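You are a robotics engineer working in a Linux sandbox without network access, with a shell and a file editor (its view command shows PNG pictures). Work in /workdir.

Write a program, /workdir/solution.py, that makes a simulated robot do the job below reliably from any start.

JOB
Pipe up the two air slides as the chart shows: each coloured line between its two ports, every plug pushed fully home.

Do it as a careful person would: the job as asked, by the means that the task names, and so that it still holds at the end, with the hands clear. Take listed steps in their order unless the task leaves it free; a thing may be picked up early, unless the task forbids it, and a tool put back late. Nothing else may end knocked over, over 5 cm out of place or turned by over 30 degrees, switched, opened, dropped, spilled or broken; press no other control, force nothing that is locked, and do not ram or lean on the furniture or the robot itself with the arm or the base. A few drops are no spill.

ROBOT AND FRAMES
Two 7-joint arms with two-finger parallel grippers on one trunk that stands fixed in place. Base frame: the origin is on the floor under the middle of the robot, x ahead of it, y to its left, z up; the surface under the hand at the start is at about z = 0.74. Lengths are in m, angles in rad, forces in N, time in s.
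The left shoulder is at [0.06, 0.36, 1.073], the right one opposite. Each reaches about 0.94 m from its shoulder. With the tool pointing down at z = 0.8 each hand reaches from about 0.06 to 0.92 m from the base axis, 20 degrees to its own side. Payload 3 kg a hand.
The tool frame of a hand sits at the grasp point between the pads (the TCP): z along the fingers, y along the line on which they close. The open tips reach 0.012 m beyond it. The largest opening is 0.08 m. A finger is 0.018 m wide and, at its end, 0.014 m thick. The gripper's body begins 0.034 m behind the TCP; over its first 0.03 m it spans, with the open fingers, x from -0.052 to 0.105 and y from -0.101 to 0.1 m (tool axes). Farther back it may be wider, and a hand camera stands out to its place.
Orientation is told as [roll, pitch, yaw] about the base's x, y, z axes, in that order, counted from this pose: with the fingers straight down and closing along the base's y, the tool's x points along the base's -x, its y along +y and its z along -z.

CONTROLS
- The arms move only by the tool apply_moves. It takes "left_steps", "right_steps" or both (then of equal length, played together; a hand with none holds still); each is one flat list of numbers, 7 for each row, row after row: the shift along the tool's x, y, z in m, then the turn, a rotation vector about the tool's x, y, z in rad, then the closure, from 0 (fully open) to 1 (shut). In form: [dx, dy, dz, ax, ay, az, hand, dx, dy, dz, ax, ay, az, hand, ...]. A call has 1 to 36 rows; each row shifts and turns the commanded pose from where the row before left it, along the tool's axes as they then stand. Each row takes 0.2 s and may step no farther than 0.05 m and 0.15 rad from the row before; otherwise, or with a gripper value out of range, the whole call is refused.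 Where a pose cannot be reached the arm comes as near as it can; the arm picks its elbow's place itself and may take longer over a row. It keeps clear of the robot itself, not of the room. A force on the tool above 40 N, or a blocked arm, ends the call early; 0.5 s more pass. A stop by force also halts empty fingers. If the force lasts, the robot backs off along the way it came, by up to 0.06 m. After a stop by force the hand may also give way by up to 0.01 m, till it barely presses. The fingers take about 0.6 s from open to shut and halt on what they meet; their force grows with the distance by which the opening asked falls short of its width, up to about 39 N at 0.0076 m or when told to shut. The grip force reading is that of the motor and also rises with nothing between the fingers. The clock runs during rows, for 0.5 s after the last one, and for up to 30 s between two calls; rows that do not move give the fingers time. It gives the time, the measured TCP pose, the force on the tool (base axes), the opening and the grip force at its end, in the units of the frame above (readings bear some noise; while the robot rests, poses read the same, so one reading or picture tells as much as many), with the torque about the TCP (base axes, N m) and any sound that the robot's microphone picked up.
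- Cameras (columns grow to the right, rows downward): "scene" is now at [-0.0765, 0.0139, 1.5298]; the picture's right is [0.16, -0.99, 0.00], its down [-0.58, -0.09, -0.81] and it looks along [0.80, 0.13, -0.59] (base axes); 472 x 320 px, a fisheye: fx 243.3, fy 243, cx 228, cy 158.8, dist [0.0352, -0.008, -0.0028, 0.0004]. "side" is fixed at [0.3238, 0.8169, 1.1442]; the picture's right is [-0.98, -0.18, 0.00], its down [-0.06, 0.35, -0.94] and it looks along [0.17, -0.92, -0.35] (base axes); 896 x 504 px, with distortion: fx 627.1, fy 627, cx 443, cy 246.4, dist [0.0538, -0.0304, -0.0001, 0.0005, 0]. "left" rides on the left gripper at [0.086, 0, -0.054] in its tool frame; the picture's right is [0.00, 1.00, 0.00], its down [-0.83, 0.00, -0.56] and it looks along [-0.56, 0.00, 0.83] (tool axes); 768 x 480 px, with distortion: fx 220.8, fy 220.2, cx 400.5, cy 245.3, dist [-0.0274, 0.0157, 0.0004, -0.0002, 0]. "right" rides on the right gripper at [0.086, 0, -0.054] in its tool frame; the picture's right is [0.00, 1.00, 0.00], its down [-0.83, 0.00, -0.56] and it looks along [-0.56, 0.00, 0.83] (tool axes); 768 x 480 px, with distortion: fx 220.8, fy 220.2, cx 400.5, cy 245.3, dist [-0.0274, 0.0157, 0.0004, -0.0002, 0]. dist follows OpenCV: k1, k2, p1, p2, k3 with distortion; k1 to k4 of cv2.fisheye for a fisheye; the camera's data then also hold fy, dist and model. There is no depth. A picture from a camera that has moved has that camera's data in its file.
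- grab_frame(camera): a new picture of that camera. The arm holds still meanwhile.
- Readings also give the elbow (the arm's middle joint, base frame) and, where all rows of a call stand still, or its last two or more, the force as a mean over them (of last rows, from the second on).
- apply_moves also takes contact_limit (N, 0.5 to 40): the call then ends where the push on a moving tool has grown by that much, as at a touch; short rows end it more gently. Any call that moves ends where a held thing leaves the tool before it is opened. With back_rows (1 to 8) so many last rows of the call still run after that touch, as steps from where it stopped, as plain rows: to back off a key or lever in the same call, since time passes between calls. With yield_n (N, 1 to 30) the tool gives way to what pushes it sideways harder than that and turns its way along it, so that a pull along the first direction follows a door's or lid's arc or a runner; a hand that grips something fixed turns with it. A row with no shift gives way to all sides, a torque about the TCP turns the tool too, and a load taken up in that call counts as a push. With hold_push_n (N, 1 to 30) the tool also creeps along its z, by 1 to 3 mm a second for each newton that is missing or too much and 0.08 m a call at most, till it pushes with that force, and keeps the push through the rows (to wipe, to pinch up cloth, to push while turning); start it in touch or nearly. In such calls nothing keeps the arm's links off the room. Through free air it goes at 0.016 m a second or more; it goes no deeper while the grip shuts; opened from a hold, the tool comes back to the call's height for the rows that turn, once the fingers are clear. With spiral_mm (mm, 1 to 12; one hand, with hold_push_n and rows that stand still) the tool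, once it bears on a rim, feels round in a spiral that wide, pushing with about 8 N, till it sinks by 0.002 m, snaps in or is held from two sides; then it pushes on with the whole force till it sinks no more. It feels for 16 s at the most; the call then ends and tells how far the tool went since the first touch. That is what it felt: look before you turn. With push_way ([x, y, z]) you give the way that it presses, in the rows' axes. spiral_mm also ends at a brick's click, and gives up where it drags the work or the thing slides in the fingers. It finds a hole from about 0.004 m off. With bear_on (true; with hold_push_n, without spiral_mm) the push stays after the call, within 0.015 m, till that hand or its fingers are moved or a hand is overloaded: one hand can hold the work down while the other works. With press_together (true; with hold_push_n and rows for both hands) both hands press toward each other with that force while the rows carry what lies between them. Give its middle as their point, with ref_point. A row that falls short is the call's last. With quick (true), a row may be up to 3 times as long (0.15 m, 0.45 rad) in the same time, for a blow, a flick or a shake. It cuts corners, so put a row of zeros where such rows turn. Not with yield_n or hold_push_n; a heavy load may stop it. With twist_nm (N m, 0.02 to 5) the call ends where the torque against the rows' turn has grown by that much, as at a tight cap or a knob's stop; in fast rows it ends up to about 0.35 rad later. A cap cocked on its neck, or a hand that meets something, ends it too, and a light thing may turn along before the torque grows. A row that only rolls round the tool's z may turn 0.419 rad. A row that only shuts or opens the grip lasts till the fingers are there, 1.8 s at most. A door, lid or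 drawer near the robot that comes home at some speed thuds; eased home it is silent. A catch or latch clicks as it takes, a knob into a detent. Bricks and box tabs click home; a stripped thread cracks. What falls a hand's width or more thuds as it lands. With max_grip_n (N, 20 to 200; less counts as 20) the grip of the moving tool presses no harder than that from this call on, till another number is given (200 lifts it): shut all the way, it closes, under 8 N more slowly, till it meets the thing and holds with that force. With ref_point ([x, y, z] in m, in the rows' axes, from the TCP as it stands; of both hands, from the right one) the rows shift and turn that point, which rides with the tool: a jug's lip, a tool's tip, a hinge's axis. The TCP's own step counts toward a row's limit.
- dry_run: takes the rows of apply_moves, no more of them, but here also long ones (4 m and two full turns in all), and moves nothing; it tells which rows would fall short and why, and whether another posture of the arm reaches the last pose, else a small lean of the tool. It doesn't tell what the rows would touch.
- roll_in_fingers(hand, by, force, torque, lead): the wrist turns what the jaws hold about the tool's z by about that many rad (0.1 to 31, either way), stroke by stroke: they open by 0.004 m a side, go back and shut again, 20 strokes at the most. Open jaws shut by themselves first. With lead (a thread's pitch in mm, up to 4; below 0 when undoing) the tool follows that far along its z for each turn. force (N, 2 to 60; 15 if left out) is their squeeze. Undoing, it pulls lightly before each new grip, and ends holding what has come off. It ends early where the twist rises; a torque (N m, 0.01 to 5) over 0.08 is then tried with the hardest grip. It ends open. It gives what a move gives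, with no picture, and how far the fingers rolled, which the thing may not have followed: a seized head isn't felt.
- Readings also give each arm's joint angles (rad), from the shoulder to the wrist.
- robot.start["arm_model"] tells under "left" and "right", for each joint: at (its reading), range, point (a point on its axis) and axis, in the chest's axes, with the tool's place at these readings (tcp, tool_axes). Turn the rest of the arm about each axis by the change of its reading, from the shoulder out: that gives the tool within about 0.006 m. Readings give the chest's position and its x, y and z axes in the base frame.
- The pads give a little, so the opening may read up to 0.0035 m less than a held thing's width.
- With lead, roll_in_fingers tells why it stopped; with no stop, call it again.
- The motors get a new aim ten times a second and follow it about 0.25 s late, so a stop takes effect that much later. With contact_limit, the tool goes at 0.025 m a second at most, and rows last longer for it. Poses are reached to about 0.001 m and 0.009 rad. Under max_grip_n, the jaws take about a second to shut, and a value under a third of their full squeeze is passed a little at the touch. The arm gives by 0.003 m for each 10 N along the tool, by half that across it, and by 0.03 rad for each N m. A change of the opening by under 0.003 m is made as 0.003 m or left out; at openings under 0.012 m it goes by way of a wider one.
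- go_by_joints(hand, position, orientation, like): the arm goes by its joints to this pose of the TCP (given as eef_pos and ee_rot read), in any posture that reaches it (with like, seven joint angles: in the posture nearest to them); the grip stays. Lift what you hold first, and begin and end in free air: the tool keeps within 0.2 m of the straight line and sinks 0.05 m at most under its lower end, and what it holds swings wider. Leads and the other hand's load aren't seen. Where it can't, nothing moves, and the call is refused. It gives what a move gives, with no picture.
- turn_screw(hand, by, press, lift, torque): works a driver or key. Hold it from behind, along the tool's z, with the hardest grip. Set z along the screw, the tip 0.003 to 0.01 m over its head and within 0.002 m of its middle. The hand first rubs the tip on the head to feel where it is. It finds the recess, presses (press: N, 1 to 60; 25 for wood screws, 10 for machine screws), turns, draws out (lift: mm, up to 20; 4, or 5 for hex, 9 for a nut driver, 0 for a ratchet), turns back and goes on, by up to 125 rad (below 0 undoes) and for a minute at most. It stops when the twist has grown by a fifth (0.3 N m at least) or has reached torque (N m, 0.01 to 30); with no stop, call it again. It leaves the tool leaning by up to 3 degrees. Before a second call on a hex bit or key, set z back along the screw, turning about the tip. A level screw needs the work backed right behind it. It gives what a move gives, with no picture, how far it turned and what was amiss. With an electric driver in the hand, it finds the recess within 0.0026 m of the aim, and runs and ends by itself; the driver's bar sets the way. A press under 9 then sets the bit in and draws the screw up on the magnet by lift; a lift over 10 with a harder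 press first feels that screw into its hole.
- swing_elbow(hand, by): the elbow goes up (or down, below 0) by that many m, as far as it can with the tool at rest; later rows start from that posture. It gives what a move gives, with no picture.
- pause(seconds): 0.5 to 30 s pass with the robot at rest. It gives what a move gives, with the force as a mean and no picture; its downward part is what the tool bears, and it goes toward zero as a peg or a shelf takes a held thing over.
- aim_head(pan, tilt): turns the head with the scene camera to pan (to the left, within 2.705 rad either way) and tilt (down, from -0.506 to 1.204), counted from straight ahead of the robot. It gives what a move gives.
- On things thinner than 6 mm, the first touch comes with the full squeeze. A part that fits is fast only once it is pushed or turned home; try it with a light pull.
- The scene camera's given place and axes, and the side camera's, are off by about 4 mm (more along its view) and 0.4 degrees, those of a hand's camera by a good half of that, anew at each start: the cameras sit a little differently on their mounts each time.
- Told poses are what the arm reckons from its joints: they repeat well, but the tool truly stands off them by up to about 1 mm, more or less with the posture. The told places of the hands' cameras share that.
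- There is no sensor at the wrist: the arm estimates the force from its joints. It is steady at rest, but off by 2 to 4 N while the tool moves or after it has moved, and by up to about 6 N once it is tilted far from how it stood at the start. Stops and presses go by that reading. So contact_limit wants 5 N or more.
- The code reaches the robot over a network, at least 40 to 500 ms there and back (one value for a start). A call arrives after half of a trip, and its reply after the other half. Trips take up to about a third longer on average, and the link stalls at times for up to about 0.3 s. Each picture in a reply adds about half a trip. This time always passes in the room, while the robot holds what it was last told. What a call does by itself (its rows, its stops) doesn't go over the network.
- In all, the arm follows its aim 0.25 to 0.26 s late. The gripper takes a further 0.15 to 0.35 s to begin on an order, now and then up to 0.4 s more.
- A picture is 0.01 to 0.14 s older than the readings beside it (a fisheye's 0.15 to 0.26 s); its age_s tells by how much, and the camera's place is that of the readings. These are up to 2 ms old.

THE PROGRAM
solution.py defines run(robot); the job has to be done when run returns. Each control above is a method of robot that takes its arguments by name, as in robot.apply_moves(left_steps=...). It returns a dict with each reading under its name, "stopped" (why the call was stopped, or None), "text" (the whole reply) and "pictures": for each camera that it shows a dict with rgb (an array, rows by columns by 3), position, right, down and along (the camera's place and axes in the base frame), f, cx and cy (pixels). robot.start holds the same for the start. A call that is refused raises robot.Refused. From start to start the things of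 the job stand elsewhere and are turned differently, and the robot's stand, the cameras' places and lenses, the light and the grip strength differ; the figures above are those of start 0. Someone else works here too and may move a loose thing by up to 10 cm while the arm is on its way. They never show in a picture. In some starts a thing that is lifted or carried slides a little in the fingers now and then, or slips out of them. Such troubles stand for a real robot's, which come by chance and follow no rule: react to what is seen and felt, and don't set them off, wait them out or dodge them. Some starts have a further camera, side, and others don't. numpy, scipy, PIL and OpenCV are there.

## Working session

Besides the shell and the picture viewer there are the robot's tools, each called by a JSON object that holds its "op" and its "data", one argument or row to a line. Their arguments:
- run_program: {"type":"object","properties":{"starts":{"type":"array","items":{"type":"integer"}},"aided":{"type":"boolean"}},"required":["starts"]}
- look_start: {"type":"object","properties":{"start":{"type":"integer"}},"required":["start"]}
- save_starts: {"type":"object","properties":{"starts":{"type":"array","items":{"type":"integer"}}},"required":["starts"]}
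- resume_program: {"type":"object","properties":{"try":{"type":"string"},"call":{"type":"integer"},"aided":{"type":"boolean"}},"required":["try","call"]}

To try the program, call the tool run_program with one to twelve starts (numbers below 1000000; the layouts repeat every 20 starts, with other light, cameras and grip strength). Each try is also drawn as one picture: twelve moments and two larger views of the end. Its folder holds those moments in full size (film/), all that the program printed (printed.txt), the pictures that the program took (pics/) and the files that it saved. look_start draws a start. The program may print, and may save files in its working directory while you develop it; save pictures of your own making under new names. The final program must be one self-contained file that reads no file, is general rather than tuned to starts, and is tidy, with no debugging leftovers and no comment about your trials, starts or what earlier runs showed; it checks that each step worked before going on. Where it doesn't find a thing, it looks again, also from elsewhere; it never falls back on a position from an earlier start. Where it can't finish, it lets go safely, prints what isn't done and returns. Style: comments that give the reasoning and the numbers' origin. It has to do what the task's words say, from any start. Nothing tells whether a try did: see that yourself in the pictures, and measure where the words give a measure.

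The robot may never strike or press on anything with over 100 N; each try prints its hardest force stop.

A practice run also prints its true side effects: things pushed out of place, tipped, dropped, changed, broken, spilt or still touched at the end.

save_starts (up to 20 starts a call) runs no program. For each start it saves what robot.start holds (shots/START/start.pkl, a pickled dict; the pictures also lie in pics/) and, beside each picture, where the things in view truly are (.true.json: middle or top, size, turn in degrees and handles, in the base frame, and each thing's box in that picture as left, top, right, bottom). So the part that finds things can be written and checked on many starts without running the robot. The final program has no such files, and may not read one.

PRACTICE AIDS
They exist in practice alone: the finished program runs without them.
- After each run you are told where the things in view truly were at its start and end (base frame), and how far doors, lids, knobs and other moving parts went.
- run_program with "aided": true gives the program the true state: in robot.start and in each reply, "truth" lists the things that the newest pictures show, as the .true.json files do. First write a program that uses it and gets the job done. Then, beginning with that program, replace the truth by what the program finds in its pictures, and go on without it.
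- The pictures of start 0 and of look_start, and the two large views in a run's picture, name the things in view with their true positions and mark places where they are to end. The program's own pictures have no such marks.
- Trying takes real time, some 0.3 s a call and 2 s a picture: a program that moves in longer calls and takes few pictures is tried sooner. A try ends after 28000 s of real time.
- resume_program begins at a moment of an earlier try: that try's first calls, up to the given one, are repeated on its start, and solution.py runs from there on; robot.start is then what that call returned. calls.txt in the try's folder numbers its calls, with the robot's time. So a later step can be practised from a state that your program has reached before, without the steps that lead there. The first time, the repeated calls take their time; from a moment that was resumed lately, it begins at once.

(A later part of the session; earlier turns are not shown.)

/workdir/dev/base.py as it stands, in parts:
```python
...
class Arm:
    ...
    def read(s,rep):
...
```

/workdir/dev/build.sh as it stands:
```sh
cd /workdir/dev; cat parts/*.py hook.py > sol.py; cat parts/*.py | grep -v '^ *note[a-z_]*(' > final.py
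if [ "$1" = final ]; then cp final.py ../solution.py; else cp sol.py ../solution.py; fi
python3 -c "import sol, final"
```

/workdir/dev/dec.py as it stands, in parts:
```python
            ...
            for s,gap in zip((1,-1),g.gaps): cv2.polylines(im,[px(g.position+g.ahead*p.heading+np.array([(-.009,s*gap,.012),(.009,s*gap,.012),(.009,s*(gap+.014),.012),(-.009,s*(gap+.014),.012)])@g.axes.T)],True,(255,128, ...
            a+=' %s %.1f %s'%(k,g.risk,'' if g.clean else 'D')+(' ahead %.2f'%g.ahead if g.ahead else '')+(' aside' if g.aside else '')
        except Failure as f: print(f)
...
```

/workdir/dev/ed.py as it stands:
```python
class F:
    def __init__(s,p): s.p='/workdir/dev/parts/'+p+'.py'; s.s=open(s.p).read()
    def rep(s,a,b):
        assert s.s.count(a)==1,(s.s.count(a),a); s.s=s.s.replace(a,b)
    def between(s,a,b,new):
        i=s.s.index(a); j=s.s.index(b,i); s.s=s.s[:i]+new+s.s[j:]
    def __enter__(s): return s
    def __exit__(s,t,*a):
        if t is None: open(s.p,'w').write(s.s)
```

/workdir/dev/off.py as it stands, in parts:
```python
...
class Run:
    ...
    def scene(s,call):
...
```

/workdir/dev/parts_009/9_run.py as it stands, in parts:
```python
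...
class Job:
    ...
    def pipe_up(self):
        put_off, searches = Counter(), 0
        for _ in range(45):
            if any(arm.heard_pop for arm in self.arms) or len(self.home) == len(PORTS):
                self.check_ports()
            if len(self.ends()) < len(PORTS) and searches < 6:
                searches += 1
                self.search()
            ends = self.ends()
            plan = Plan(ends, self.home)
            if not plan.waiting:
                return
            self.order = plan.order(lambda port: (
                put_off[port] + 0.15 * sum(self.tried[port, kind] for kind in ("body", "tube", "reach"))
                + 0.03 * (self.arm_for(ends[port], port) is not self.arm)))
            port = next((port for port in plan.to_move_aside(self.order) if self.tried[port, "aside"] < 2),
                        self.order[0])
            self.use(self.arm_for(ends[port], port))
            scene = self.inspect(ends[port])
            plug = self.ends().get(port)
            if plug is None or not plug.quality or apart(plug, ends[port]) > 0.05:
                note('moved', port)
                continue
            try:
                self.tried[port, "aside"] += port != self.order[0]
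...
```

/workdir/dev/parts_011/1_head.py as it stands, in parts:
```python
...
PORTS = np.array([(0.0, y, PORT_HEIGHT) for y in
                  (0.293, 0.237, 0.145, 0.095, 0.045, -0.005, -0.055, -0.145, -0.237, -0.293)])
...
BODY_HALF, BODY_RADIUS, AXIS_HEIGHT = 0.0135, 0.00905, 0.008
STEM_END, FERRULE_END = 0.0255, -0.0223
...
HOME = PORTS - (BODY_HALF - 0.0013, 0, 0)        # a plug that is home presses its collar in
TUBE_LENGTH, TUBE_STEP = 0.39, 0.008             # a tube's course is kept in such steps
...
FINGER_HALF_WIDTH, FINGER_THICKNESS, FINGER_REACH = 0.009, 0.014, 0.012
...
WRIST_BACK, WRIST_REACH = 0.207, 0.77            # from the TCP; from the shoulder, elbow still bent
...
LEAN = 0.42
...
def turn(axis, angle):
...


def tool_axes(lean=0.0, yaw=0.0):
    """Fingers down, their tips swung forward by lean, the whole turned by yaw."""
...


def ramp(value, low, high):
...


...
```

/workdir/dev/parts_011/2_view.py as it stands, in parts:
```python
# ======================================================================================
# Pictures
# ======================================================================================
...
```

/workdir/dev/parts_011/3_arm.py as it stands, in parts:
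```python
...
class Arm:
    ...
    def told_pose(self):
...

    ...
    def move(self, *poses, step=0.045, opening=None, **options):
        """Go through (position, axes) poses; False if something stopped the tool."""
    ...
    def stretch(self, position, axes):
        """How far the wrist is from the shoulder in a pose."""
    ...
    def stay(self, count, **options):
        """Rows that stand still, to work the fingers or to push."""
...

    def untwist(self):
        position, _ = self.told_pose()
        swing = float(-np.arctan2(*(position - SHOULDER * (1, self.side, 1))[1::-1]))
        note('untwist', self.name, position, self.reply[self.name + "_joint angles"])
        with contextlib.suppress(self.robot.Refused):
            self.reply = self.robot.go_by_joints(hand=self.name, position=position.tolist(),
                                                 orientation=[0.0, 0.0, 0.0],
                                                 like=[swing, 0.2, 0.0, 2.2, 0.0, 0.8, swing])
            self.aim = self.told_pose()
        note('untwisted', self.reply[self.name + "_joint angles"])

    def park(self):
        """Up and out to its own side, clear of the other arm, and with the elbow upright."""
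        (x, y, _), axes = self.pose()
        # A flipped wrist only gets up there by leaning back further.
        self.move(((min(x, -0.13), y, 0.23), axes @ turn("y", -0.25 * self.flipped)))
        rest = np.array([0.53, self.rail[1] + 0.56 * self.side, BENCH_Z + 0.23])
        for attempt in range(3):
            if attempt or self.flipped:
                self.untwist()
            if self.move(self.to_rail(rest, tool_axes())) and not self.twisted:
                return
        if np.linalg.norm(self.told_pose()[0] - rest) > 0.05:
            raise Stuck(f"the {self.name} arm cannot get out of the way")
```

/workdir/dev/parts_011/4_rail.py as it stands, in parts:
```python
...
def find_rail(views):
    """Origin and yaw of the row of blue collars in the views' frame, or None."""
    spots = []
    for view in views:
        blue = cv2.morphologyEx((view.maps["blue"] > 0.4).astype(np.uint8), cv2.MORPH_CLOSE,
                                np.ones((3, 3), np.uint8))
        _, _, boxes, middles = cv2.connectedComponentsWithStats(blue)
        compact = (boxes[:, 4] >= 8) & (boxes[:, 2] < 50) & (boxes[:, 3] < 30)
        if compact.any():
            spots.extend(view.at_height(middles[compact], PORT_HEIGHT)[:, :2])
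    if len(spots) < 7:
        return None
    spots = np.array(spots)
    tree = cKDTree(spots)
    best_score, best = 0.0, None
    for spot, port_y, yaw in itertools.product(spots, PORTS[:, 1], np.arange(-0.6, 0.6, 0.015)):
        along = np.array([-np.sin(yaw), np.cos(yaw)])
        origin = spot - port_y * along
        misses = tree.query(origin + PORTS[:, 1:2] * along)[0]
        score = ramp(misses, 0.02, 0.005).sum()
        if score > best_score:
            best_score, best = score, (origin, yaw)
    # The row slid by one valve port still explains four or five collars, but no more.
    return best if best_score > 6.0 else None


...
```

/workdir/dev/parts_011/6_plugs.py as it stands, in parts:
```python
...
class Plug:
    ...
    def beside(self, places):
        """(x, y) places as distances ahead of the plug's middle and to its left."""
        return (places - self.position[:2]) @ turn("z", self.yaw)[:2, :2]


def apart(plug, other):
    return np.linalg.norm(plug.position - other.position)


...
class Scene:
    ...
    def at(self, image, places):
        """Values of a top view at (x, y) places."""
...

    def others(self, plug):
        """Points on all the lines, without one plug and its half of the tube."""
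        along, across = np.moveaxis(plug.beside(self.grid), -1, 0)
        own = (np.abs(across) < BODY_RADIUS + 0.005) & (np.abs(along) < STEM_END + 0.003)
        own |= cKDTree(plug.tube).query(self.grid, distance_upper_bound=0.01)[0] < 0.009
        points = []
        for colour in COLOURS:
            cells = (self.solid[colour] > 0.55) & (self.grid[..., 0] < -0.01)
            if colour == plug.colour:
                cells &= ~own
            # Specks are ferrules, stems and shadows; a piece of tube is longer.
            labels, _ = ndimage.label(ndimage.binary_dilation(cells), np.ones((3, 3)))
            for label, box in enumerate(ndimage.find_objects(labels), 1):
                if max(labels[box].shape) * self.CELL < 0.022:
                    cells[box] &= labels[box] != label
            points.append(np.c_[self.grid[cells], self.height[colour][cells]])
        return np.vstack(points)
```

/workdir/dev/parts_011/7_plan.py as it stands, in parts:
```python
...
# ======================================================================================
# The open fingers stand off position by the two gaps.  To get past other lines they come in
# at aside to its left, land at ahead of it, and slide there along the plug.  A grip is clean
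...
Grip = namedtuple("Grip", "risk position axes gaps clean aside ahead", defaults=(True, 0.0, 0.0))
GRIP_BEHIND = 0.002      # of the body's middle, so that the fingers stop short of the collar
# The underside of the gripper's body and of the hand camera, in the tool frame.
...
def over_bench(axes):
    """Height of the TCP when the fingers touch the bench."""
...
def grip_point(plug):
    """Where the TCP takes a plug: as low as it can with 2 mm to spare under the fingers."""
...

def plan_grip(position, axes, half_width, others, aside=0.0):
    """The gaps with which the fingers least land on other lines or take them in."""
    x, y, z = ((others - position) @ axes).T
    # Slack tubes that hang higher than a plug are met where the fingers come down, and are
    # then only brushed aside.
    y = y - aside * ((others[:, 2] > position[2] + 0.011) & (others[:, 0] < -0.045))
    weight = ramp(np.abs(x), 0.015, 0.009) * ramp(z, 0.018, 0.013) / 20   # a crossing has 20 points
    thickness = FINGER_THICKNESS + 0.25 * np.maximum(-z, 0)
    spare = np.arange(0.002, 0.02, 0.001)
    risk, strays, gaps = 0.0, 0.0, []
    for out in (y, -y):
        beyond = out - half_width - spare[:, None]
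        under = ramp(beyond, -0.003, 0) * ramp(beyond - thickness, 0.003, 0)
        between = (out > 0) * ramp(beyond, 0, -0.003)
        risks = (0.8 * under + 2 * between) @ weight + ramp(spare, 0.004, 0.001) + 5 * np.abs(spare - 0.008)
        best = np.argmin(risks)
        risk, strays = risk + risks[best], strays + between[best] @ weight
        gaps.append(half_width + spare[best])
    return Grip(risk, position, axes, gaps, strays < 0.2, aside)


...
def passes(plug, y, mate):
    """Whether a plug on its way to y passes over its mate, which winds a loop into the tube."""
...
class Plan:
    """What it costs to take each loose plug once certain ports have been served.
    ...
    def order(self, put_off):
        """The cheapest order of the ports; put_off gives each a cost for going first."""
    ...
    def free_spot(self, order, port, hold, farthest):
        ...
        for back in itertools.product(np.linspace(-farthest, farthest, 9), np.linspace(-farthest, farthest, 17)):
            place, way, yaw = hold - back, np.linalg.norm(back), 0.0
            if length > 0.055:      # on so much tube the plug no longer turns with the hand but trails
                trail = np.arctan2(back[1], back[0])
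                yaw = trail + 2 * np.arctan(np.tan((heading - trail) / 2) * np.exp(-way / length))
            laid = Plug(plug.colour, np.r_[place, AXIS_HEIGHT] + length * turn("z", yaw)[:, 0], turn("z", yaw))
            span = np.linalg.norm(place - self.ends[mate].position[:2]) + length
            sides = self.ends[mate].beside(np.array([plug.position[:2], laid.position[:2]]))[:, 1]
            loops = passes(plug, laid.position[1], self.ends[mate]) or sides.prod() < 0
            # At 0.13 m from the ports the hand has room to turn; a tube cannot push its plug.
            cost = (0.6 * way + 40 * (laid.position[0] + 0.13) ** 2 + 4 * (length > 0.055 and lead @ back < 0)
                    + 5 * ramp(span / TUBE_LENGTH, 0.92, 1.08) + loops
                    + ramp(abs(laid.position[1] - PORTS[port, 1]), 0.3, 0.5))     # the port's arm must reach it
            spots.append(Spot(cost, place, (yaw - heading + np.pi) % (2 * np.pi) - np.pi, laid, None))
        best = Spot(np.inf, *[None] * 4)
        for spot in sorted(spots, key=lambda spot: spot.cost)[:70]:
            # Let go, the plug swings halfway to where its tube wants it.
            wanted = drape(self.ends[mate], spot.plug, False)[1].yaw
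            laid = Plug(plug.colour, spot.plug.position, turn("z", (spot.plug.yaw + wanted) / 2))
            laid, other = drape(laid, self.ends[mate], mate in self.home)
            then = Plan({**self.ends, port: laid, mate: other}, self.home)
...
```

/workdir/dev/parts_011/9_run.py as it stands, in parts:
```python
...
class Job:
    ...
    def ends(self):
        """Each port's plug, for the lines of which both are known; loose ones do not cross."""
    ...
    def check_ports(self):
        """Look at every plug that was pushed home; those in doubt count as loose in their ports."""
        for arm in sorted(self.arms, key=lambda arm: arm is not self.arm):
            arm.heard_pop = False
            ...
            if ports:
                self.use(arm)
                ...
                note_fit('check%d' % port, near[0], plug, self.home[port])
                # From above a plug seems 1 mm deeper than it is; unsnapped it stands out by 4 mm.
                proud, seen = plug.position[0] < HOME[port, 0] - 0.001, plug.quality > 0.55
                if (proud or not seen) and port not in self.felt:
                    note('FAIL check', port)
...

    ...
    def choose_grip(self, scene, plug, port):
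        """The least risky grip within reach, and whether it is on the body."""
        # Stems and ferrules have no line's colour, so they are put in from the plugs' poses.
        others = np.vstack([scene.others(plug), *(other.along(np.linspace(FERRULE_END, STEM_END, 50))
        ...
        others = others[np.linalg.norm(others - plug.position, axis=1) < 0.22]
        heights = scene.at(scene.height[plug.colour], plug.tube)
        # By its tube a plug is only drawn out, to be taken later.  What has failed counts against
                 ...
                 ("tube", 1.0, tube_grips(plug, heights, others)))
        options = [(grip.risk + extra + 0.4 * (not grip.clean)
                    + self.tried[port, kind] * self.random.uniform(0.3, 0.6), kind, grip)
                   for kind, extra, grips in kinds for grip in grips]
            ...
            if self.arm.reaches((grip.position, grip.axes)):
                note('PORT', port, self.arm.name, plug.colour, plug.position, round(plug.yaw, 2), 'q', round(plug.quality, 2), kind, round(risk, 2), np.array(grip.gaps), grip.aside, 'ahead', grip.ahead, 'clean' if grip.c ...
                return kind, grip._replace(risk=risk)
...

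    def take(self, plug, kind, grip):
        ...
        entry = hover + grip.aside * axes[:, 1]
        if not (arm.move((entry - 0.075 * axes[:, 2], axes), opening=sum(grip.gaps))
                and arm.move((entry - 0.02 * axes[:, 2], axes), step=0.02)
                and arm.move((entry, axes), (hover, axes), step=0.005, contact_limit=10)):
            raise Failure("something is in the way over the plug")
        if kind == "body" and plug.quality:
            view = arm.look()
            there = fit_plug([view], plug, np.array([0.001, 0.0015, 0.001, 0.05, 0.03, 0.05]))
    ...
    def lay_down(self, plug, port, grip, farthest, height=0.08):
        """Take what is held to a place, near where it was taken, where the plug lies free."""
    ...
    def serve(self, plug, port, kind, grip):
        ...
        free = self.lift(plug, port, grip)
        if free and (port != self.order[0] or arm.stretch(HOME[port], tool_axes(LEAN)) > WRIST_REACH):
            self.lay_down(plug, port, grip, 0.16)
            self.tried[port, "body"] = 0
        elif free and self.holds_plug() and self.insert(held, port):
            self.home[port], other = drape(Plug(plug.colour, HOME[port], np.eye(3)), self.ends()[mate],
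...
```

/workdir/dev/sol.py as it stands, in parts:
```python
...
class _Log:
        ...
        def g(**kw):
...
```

```bash
cd /workdir/dev; python3 - <<'E'
from ed import F
with F('3_arm') as f:
    f.between("    def untwist(self):", "        swing = float(", '''    def untwist(self, back):
        """Go by the joints to the upright posture, so far behind where the tool now is."""
        position = self.told_pose()[0] - (back, 0, 0)
''')
    f.rep("""        for attempt in range(3):
            if attempt or self.flipped:
                self.untwist()
""","""        for attempt, back in enumerate((0.0, 0.0, 0.04, 0.07)):
            if attempt or self.flipped:
                self.untwist(back)
""")
with F('6_plugs') as f:
    f.rep('''    def others(self, plug):
        """Points on all the lines, without one plug and its half of the tube."""
        along, across = np.moveaxis(plug.beside(self.grid), -1, 0)
        own = (np.abs(across) < BODY_RADIUS + 0.005) & (np.abs(along) < STEM_END + 0.003)
        own |= cKDTree(plug.tube).query(self.grid, distance_upper_bound=0.01)[0] < 0.009
''','''    def mate_tube(self, plug, mate):
        """Points 1 mm apart on the mate's half of the tube; over the plug its height is bridged."""
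        steps = np.arange(0, len(mate.tube) - 0.99, 0.001 / TUBE_STEP)
        course = np.array([np.interp(steps, np.arange(len(mate.tube)), values) for values in mate.tube.T]).T
        shown = ~plug.near(course) | (steps == 0)
        heights = np.interp(steps, steps[shown], self.at(self.height[plug.colour], course[shown]))
        return np.c_[course, heights]

    def others(self, plug):
        """Points on all the lines, without one plug and its half of the tube."""
        own = plug.near(self.grid) | (cKDTree(plug.tube).query(self.grid, distance_upper_bound=0.01)[0] < 0.009)
''')
    f.rep('''        return (places - self.position[:2]) @ turn("z", self.yaw)[:2, :2]
''','''        return (places - self.position[:2]) @ turn("z", self.yaw)[:2, :2]

    def near(self, places):
        """Whether (x, y) places lie within the plug's blurred outline, seen from above."""
        return (np.abs(self.beside(places)) < (STEM_END + 0.003, BODY_RADIUS + 0.005)).all(axis=-1)
''')
with F('7_plan') as f:
    f.between("# The open fingers stand off", "GRIP_BEHIND =", '''# The open fingers stand off position by the two gaps.  To get past other lines they may come in
# shut at aside to its left, and may land at ahead of it and slide there along the plug.  A grip
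# is clean if no other line comes between them.
Grip = namedtuple("Grip", "risk position axes gaps clean shut aside ahead", defaults=(True, False, 0.0, 0.0))
''')
    f.between("def plan_grip(", "# ======================================================================================\n# Which plug next", '''def slack(points, position):
    """Whether points of tubes hang so high and so far from the ports that a finger brushes them aside."""
    return (points[:, 2] > position[2] + 0.011) & (points[:, 0] < -0.045)


def plan_grips(position, axes, half_width, others):
    """Ways to bring the fingers down at a place, each with the gaps that keep other lines out best."""
    x, y, z = ((others - position) @ axes).T
    weight = ramp(np.abs(x), 0.015, 0.009) * ramp(z, 0.018, 0.013) / 20   # a crossing has 20 points
    y, z, high, weight = (values[weight > 0] for values in (y, z, slack(others, position), weight))
    thickness = FINGER_THICKNESS + 0.25 * np.maximum(-z, 0)
    spare = np.arange(0.002, 0.02, 0.001)

    def open_fingers(weight):
        risk, strays, gaps = 0.0, 0.0, []
        for out in (y, -y):
            beyond = out - half_width - spare[:, None]
            under = ramp(beyond, -0.003, 0) * ramp(beyond - thickness, 0.003, 0)
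            between = (out > 0) * ramp(beyond, 0, -0.003)
            risks = (0.8 * under + 2 * between) @ weight + ramp(spare, 0.004, 0.001) + 5 * np.abs(spare - 0.008)
            best = np.argmin(risks)
            risk, strays = risk + risks[best], strays + between[best] @ weight
            gaps.append(half_width + spare[best])
        return Grip(risk, position, axes, gaps, strays < 0.2)

    yield open_fingers(weight)
    if high.any():
        grip = open_fingers(weight * ~high)
        for aside in np.linspace(-0.05, 0.05, 21):
            under = ramp(np.abs(y - aside) - FINGER_THICKNESS, 0.005, -0.002) @ (weight * high)
            yield grip._replace(risk=grip.risk + 0.08 + 1.5 * under + 3 * abs(aside), shut=True, aside=aside)


def body_grips(plug, others):
    """Ways to take a plug by its body; the closing fingers turn it by up to 0.4 rad."""
    for off in np.arange(-0.4, 0.41, 0.1):
        half_width = BODY_RADIUS * np.cos(off) + (BODY_HALF + GRIP_BEHIND) * abs(np.sin(off))
        for grip in plan_grips(grip_point(plug), tool_axes(LEAN, plug.yaw + off), half_width, others):
            yield grip._replace(risk=grip.risk + 1.5 * off ** 2)


def sliding_grips(plug, others):
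    """Ways to land astride the tube or the stem and to shove other tubes off on the way to the body."""
    along, across = plug.beside(others[:, :2]).T
    position = grip_point(plug)
    # A tube across the plug may take it along, and one on the bench may wedge under a finger.
    weight = np.where(np.abs(across) < BODY_RADIUS, 0.3 + 0.7 * (others[:, 2] < 0.022),
                      (np.abs(across) < 0.03) * (0.05 + 0.35 * (others[:, 2] < 0.011))) / 20
    for ahead in (-0.05, -0.04, -0.03, -0.02, 0.02, 0.03, 0.04):
        swept = weight @ (np.abs(along - ahead / 2 + np.sign(ahead) * FINGER_HALF_WIDTH) < abs(ahead) / 2)
        for grip in plan_grips(position + ahead * plug.heading, tool_axes(LEAN, plug.yaw), BODY_RADIUS, others):
            yield grip._replace(risk=grip.risk + swept + 0.1 + 4 * abs(ahead), position=position, ahead=ahead)


def tube_grips(plug, heights, others):
    """Ways to pinch a plug's tube: best near the plug, square to it and with the hand upright."""
    for index in range(2, min(len(plug.tube) - 1, 20)):
        dx, dy = plug.tube[index - 1] - plug.tube[index + 1]
        for lean, off in itertools.product((0.0, LEAN), (0.0, -0.4, 0.4, -0.8, 0.8)):
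            axes = tool_axes(lean, (np.arctan2(dy, dx) + off + np.pi / 2) % np.pi - np.pi / 2)
            position = np.array([*plug.tube[index], max(heights[index] - 0.002, over_bench(axes) + 0.001)])
            for grip in plan_grips(position, axes, 0.003 + 0.011 * abs(np.tan(off)), others):
                yield grip._replace(risk=grip.risk + 0.5 * (lean + abs(off)) + 6 * index * TUBE_STEP)


def winds(grip, plug, own_tube, toward):
    """Whether the fingers come down on the far side of the line's own tube from the plug's port.

    They would then drag that tube along, and wind a loop into it.
    """
    x, y, _ = ((own_tube - grip.position - grip.ahead * plug.heading) @ grip.axes).T
    beyond = toward * (y - grip.aside * slack(own_tube, grip.position))
    return bool(((np.abs(x) < FINGER_HALF_WIDTH) & (beyond > -BODY_RADIUS) & (np.abs(y) < 0.06)).any())


''')
    f.rep("""        spots = []
        for back in itertools.product(np.linspace(-farthest, farthest, 9), np.linspace(-farthest, farthest, 17)):
""","""        offsets = np.linspace(-farthest, farthest, max(16, round(farthest / 0.01)) + 1)
        spots = []
        for back in itertools.product(offsets[::2], offsets):
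""")
    f.rep("""            loops = passes(plug, laid.position[1], self.ends[mate]) or sides.prod() < 0
""","""            loops = (passes(laid, PORTS[port, 1], self.ends[mate]) if mate in self.home else
                     passes(plug, laid.position[1], self.ends[mate]) or sides.prod() < 0)
""")
    f.rep("""ramp(abs(laid.position[1] - PORTS[port, 1]), 0.3, 0.5))     #""","""2 * ramp(abs(laid.position[1] - PORTS[port, 1]), 0.3, 0.7))     #""")
with F('9_run') as f:
    f.rep("""                # From above a plug seems 1 mm deeper than it is; unsnapped it stands out by 4 mm.
                proud, seen = plug.position[0] < HOME[port, 0] - 0.001, plug.quality > 0.55
""","""                # From above a plug seems about 1 mm deeper than it is.
                proud, seen = plug.position[0] < HOME[port, 0] + 0.0004, plug.quality > 0.55
""")
    f.between("        # Stems and ferrules have no line's colour", "        heights = scene.at(", '''        ends = self.ends()
        mate = Plan(ends, self.home).mates[port]
        own_tube = scene.mate_tube(plug, ends[mate]) if mate in self.home else np.zeros((0, 3))
        # The colours show neither stems and ferrules nor a tube over a plug of its own line.
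        others = np.vstack([scene.others(plug), own_tube[plug.near(own_tube[:, :2])],
                            *(other.along(np.linspace(FERRULE_END, STEM_END, 50))
                              for other in ends.values() if other.quality and other is not plug)])
        others = others[np.linalg.norm(others - plug.position, axis=1) < 0.22]
''')
    f.rep("""        options = [(grip.risk + extra + 0.4 * (not grip.clean)
""","""        options = [(grip.risk + extra + 0.4 * (not grip.clean) + winds(grip, plug, own_tube, np.sign(mate - port))
""")
    f.rep("np.array(grip.gaps), grip.aside,","np.array(grip.gaps), 'shut' * grip.shut, round(grip.aside, 3),")
    f.rep("""axes), opening=sum(grip.gaps))
                and arm.move((entry - 0.02""","""axes), opening=0.0 if grip.shut else sum(grip.gaps))
                and arm.move((entry - 0.02""")
    f.rep("""        if kind == "body" and plug.quality:
            view""","""        if grip.shut:
            arm.stay(2, opening=sum(grip.gaps))
        if kind == "body" and plug.quality:
            view""")
    f.rep("""        if free and (port != self.order[0] or arm.stretch(HOME[port], tool_axes(LEAN)) > WRIST_REACH):
            self.lay_down(plug, port, grip, 0.16)
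            self.tried[port, "body"] = 0
""","""        too_far = arm.stretch(HOME[port], tool_axes(LEAN)) > WRIST_REACH     # it is then laid out for the other arm
        if free and (too_far or port != self.order[0]):
            self.lay_down(plug, port, grip, 0.4 if too_far else 0.16)
            self.tried[port, "body"] = self.tried[port, "reach"] = 0
""")
E
sh build.sh; python3 - <<'E'
import re
s=open('dec.py').read()
s=s.replace("(' aside' if g.aside else '')","(' shut %.3f'%g.aside if g.shut else '')\n            if g.shut: cv2.polylines(im,[px(g.position+g.ahead*p.heading+np.array([(-.009,g.aside-.014,.012),(.009,g.aside-.014,.012),(.009,g.aside+.014,.012),(-.009,g.aside+.014,.012)])@g.axes.T)],True,(255,0,0),1)")
s=s.replace("        try:","        m=Plan(j.ends(),j.home).mates[port]\n        if m in j.home:\n            t=sc.mate_tube(p,j.home[m])\n            for q,z in zip(px(t),t[:,2]): cv2.circle(im,tuple(q.tolist()),0,(0,0,0) if z<0.028 else (255,255,0))\n        try:")
open('dec.py','w').write(s)
E
time python3 dec.py 53:549:9 53:628:9 53:660:9 53:695:9 77:450:9 77:476:9 53:510:5 53:540:5 53:299:3 41:416:9 59:340:5 59:429:3 | cut -c1-150
```

```text
[0] PORT 9 right green [-0.1143  0.0193  0.008 ] 0.95 q 0.91 tube 1.93 [0.007 0.011]  0.0 ahead 0.0 clean yaw 0.37 0
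[0] PORT 9 right green [-0.1509  0.0049  0.008 ] 0.4 q 1.03 tube 1.36 [0.011 0.008]  0.0 ahead 0.0 clean yaw 1.43 0
[0] PORT 9 right green [-0.2002 -0.0117  0.008 ] 0.97 q 1.17 body 0.09 [0.0171 0.0171] shut 0.0 ahead 0.0 clean yaw 0.97 0
[0] PORT 9 left green [-0.13   -0.0205  0.008 ] 1.0 q 1.16 body 0.37 [0.0171 0.0131] shut 0.0 ahead 0.02 clean yaw 1.0 0
[0] PORT 9 right green [-0.0836  0.0155  0.008 ] 0.69 q 1.2 body 0.33 [0.0199 0.0199] shut 0.0 ahead 0.0 clean yaw 0.49 0
[0] PORT 9 right green [-0.1059  0.0046  0.008 ] 0.32 q 1.09 body 0.2 [0.0186 0.0186] shut -0.03 ahead 0.0 clean yaw 0.22 0
[0] PORT 5 right black [-0.1681 -0.1672  0.008 ] 1.07 q 0.87 body 0.26 [0.0171 0.0131]  0.0 ahead 0.02 clean yaw 1.07 0
[0] PORT 5 right black [-0.1389 -0.1306  0.008 ] 0.71 q 0.97 body 0.43 [0.0171 0.0131]  0.0 ahead 0.0 clean yaw 0.71 0
[0] PORT 3 left yellow [-0.146   0.1684  0.008 ] -0.84 q 1.02 body 0.66 [0.0171 0.014 ]  0.0 ahead -0.02 clean yaw -0.84 0
[0] PORT 9 right green [-0.1808 -0.0403  0.008 ] -0.38 q 1.19 body 0.7 [0.0171 0.0171]  0.0 ahead -0.02 clean yaw -0.38 0
[0] PORT 5 left black [-0.1799 -0.0696  0.008 ] 1.25 q 0.89 body 0.95 [0.0224 0.0184]  0.0 ahead 0.0 clean yaw 1.65 0
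[0] PORT 3 left yellow [-0.1721  0.1865  0.008 ] -0.84 q 1.04 body 0.75 [0.0186 0.0186]  0.0 ahead 0.0 clean yaw -0.94 0
real	0m11.950s
user	0m11.951s
sys	0m0.447s
```

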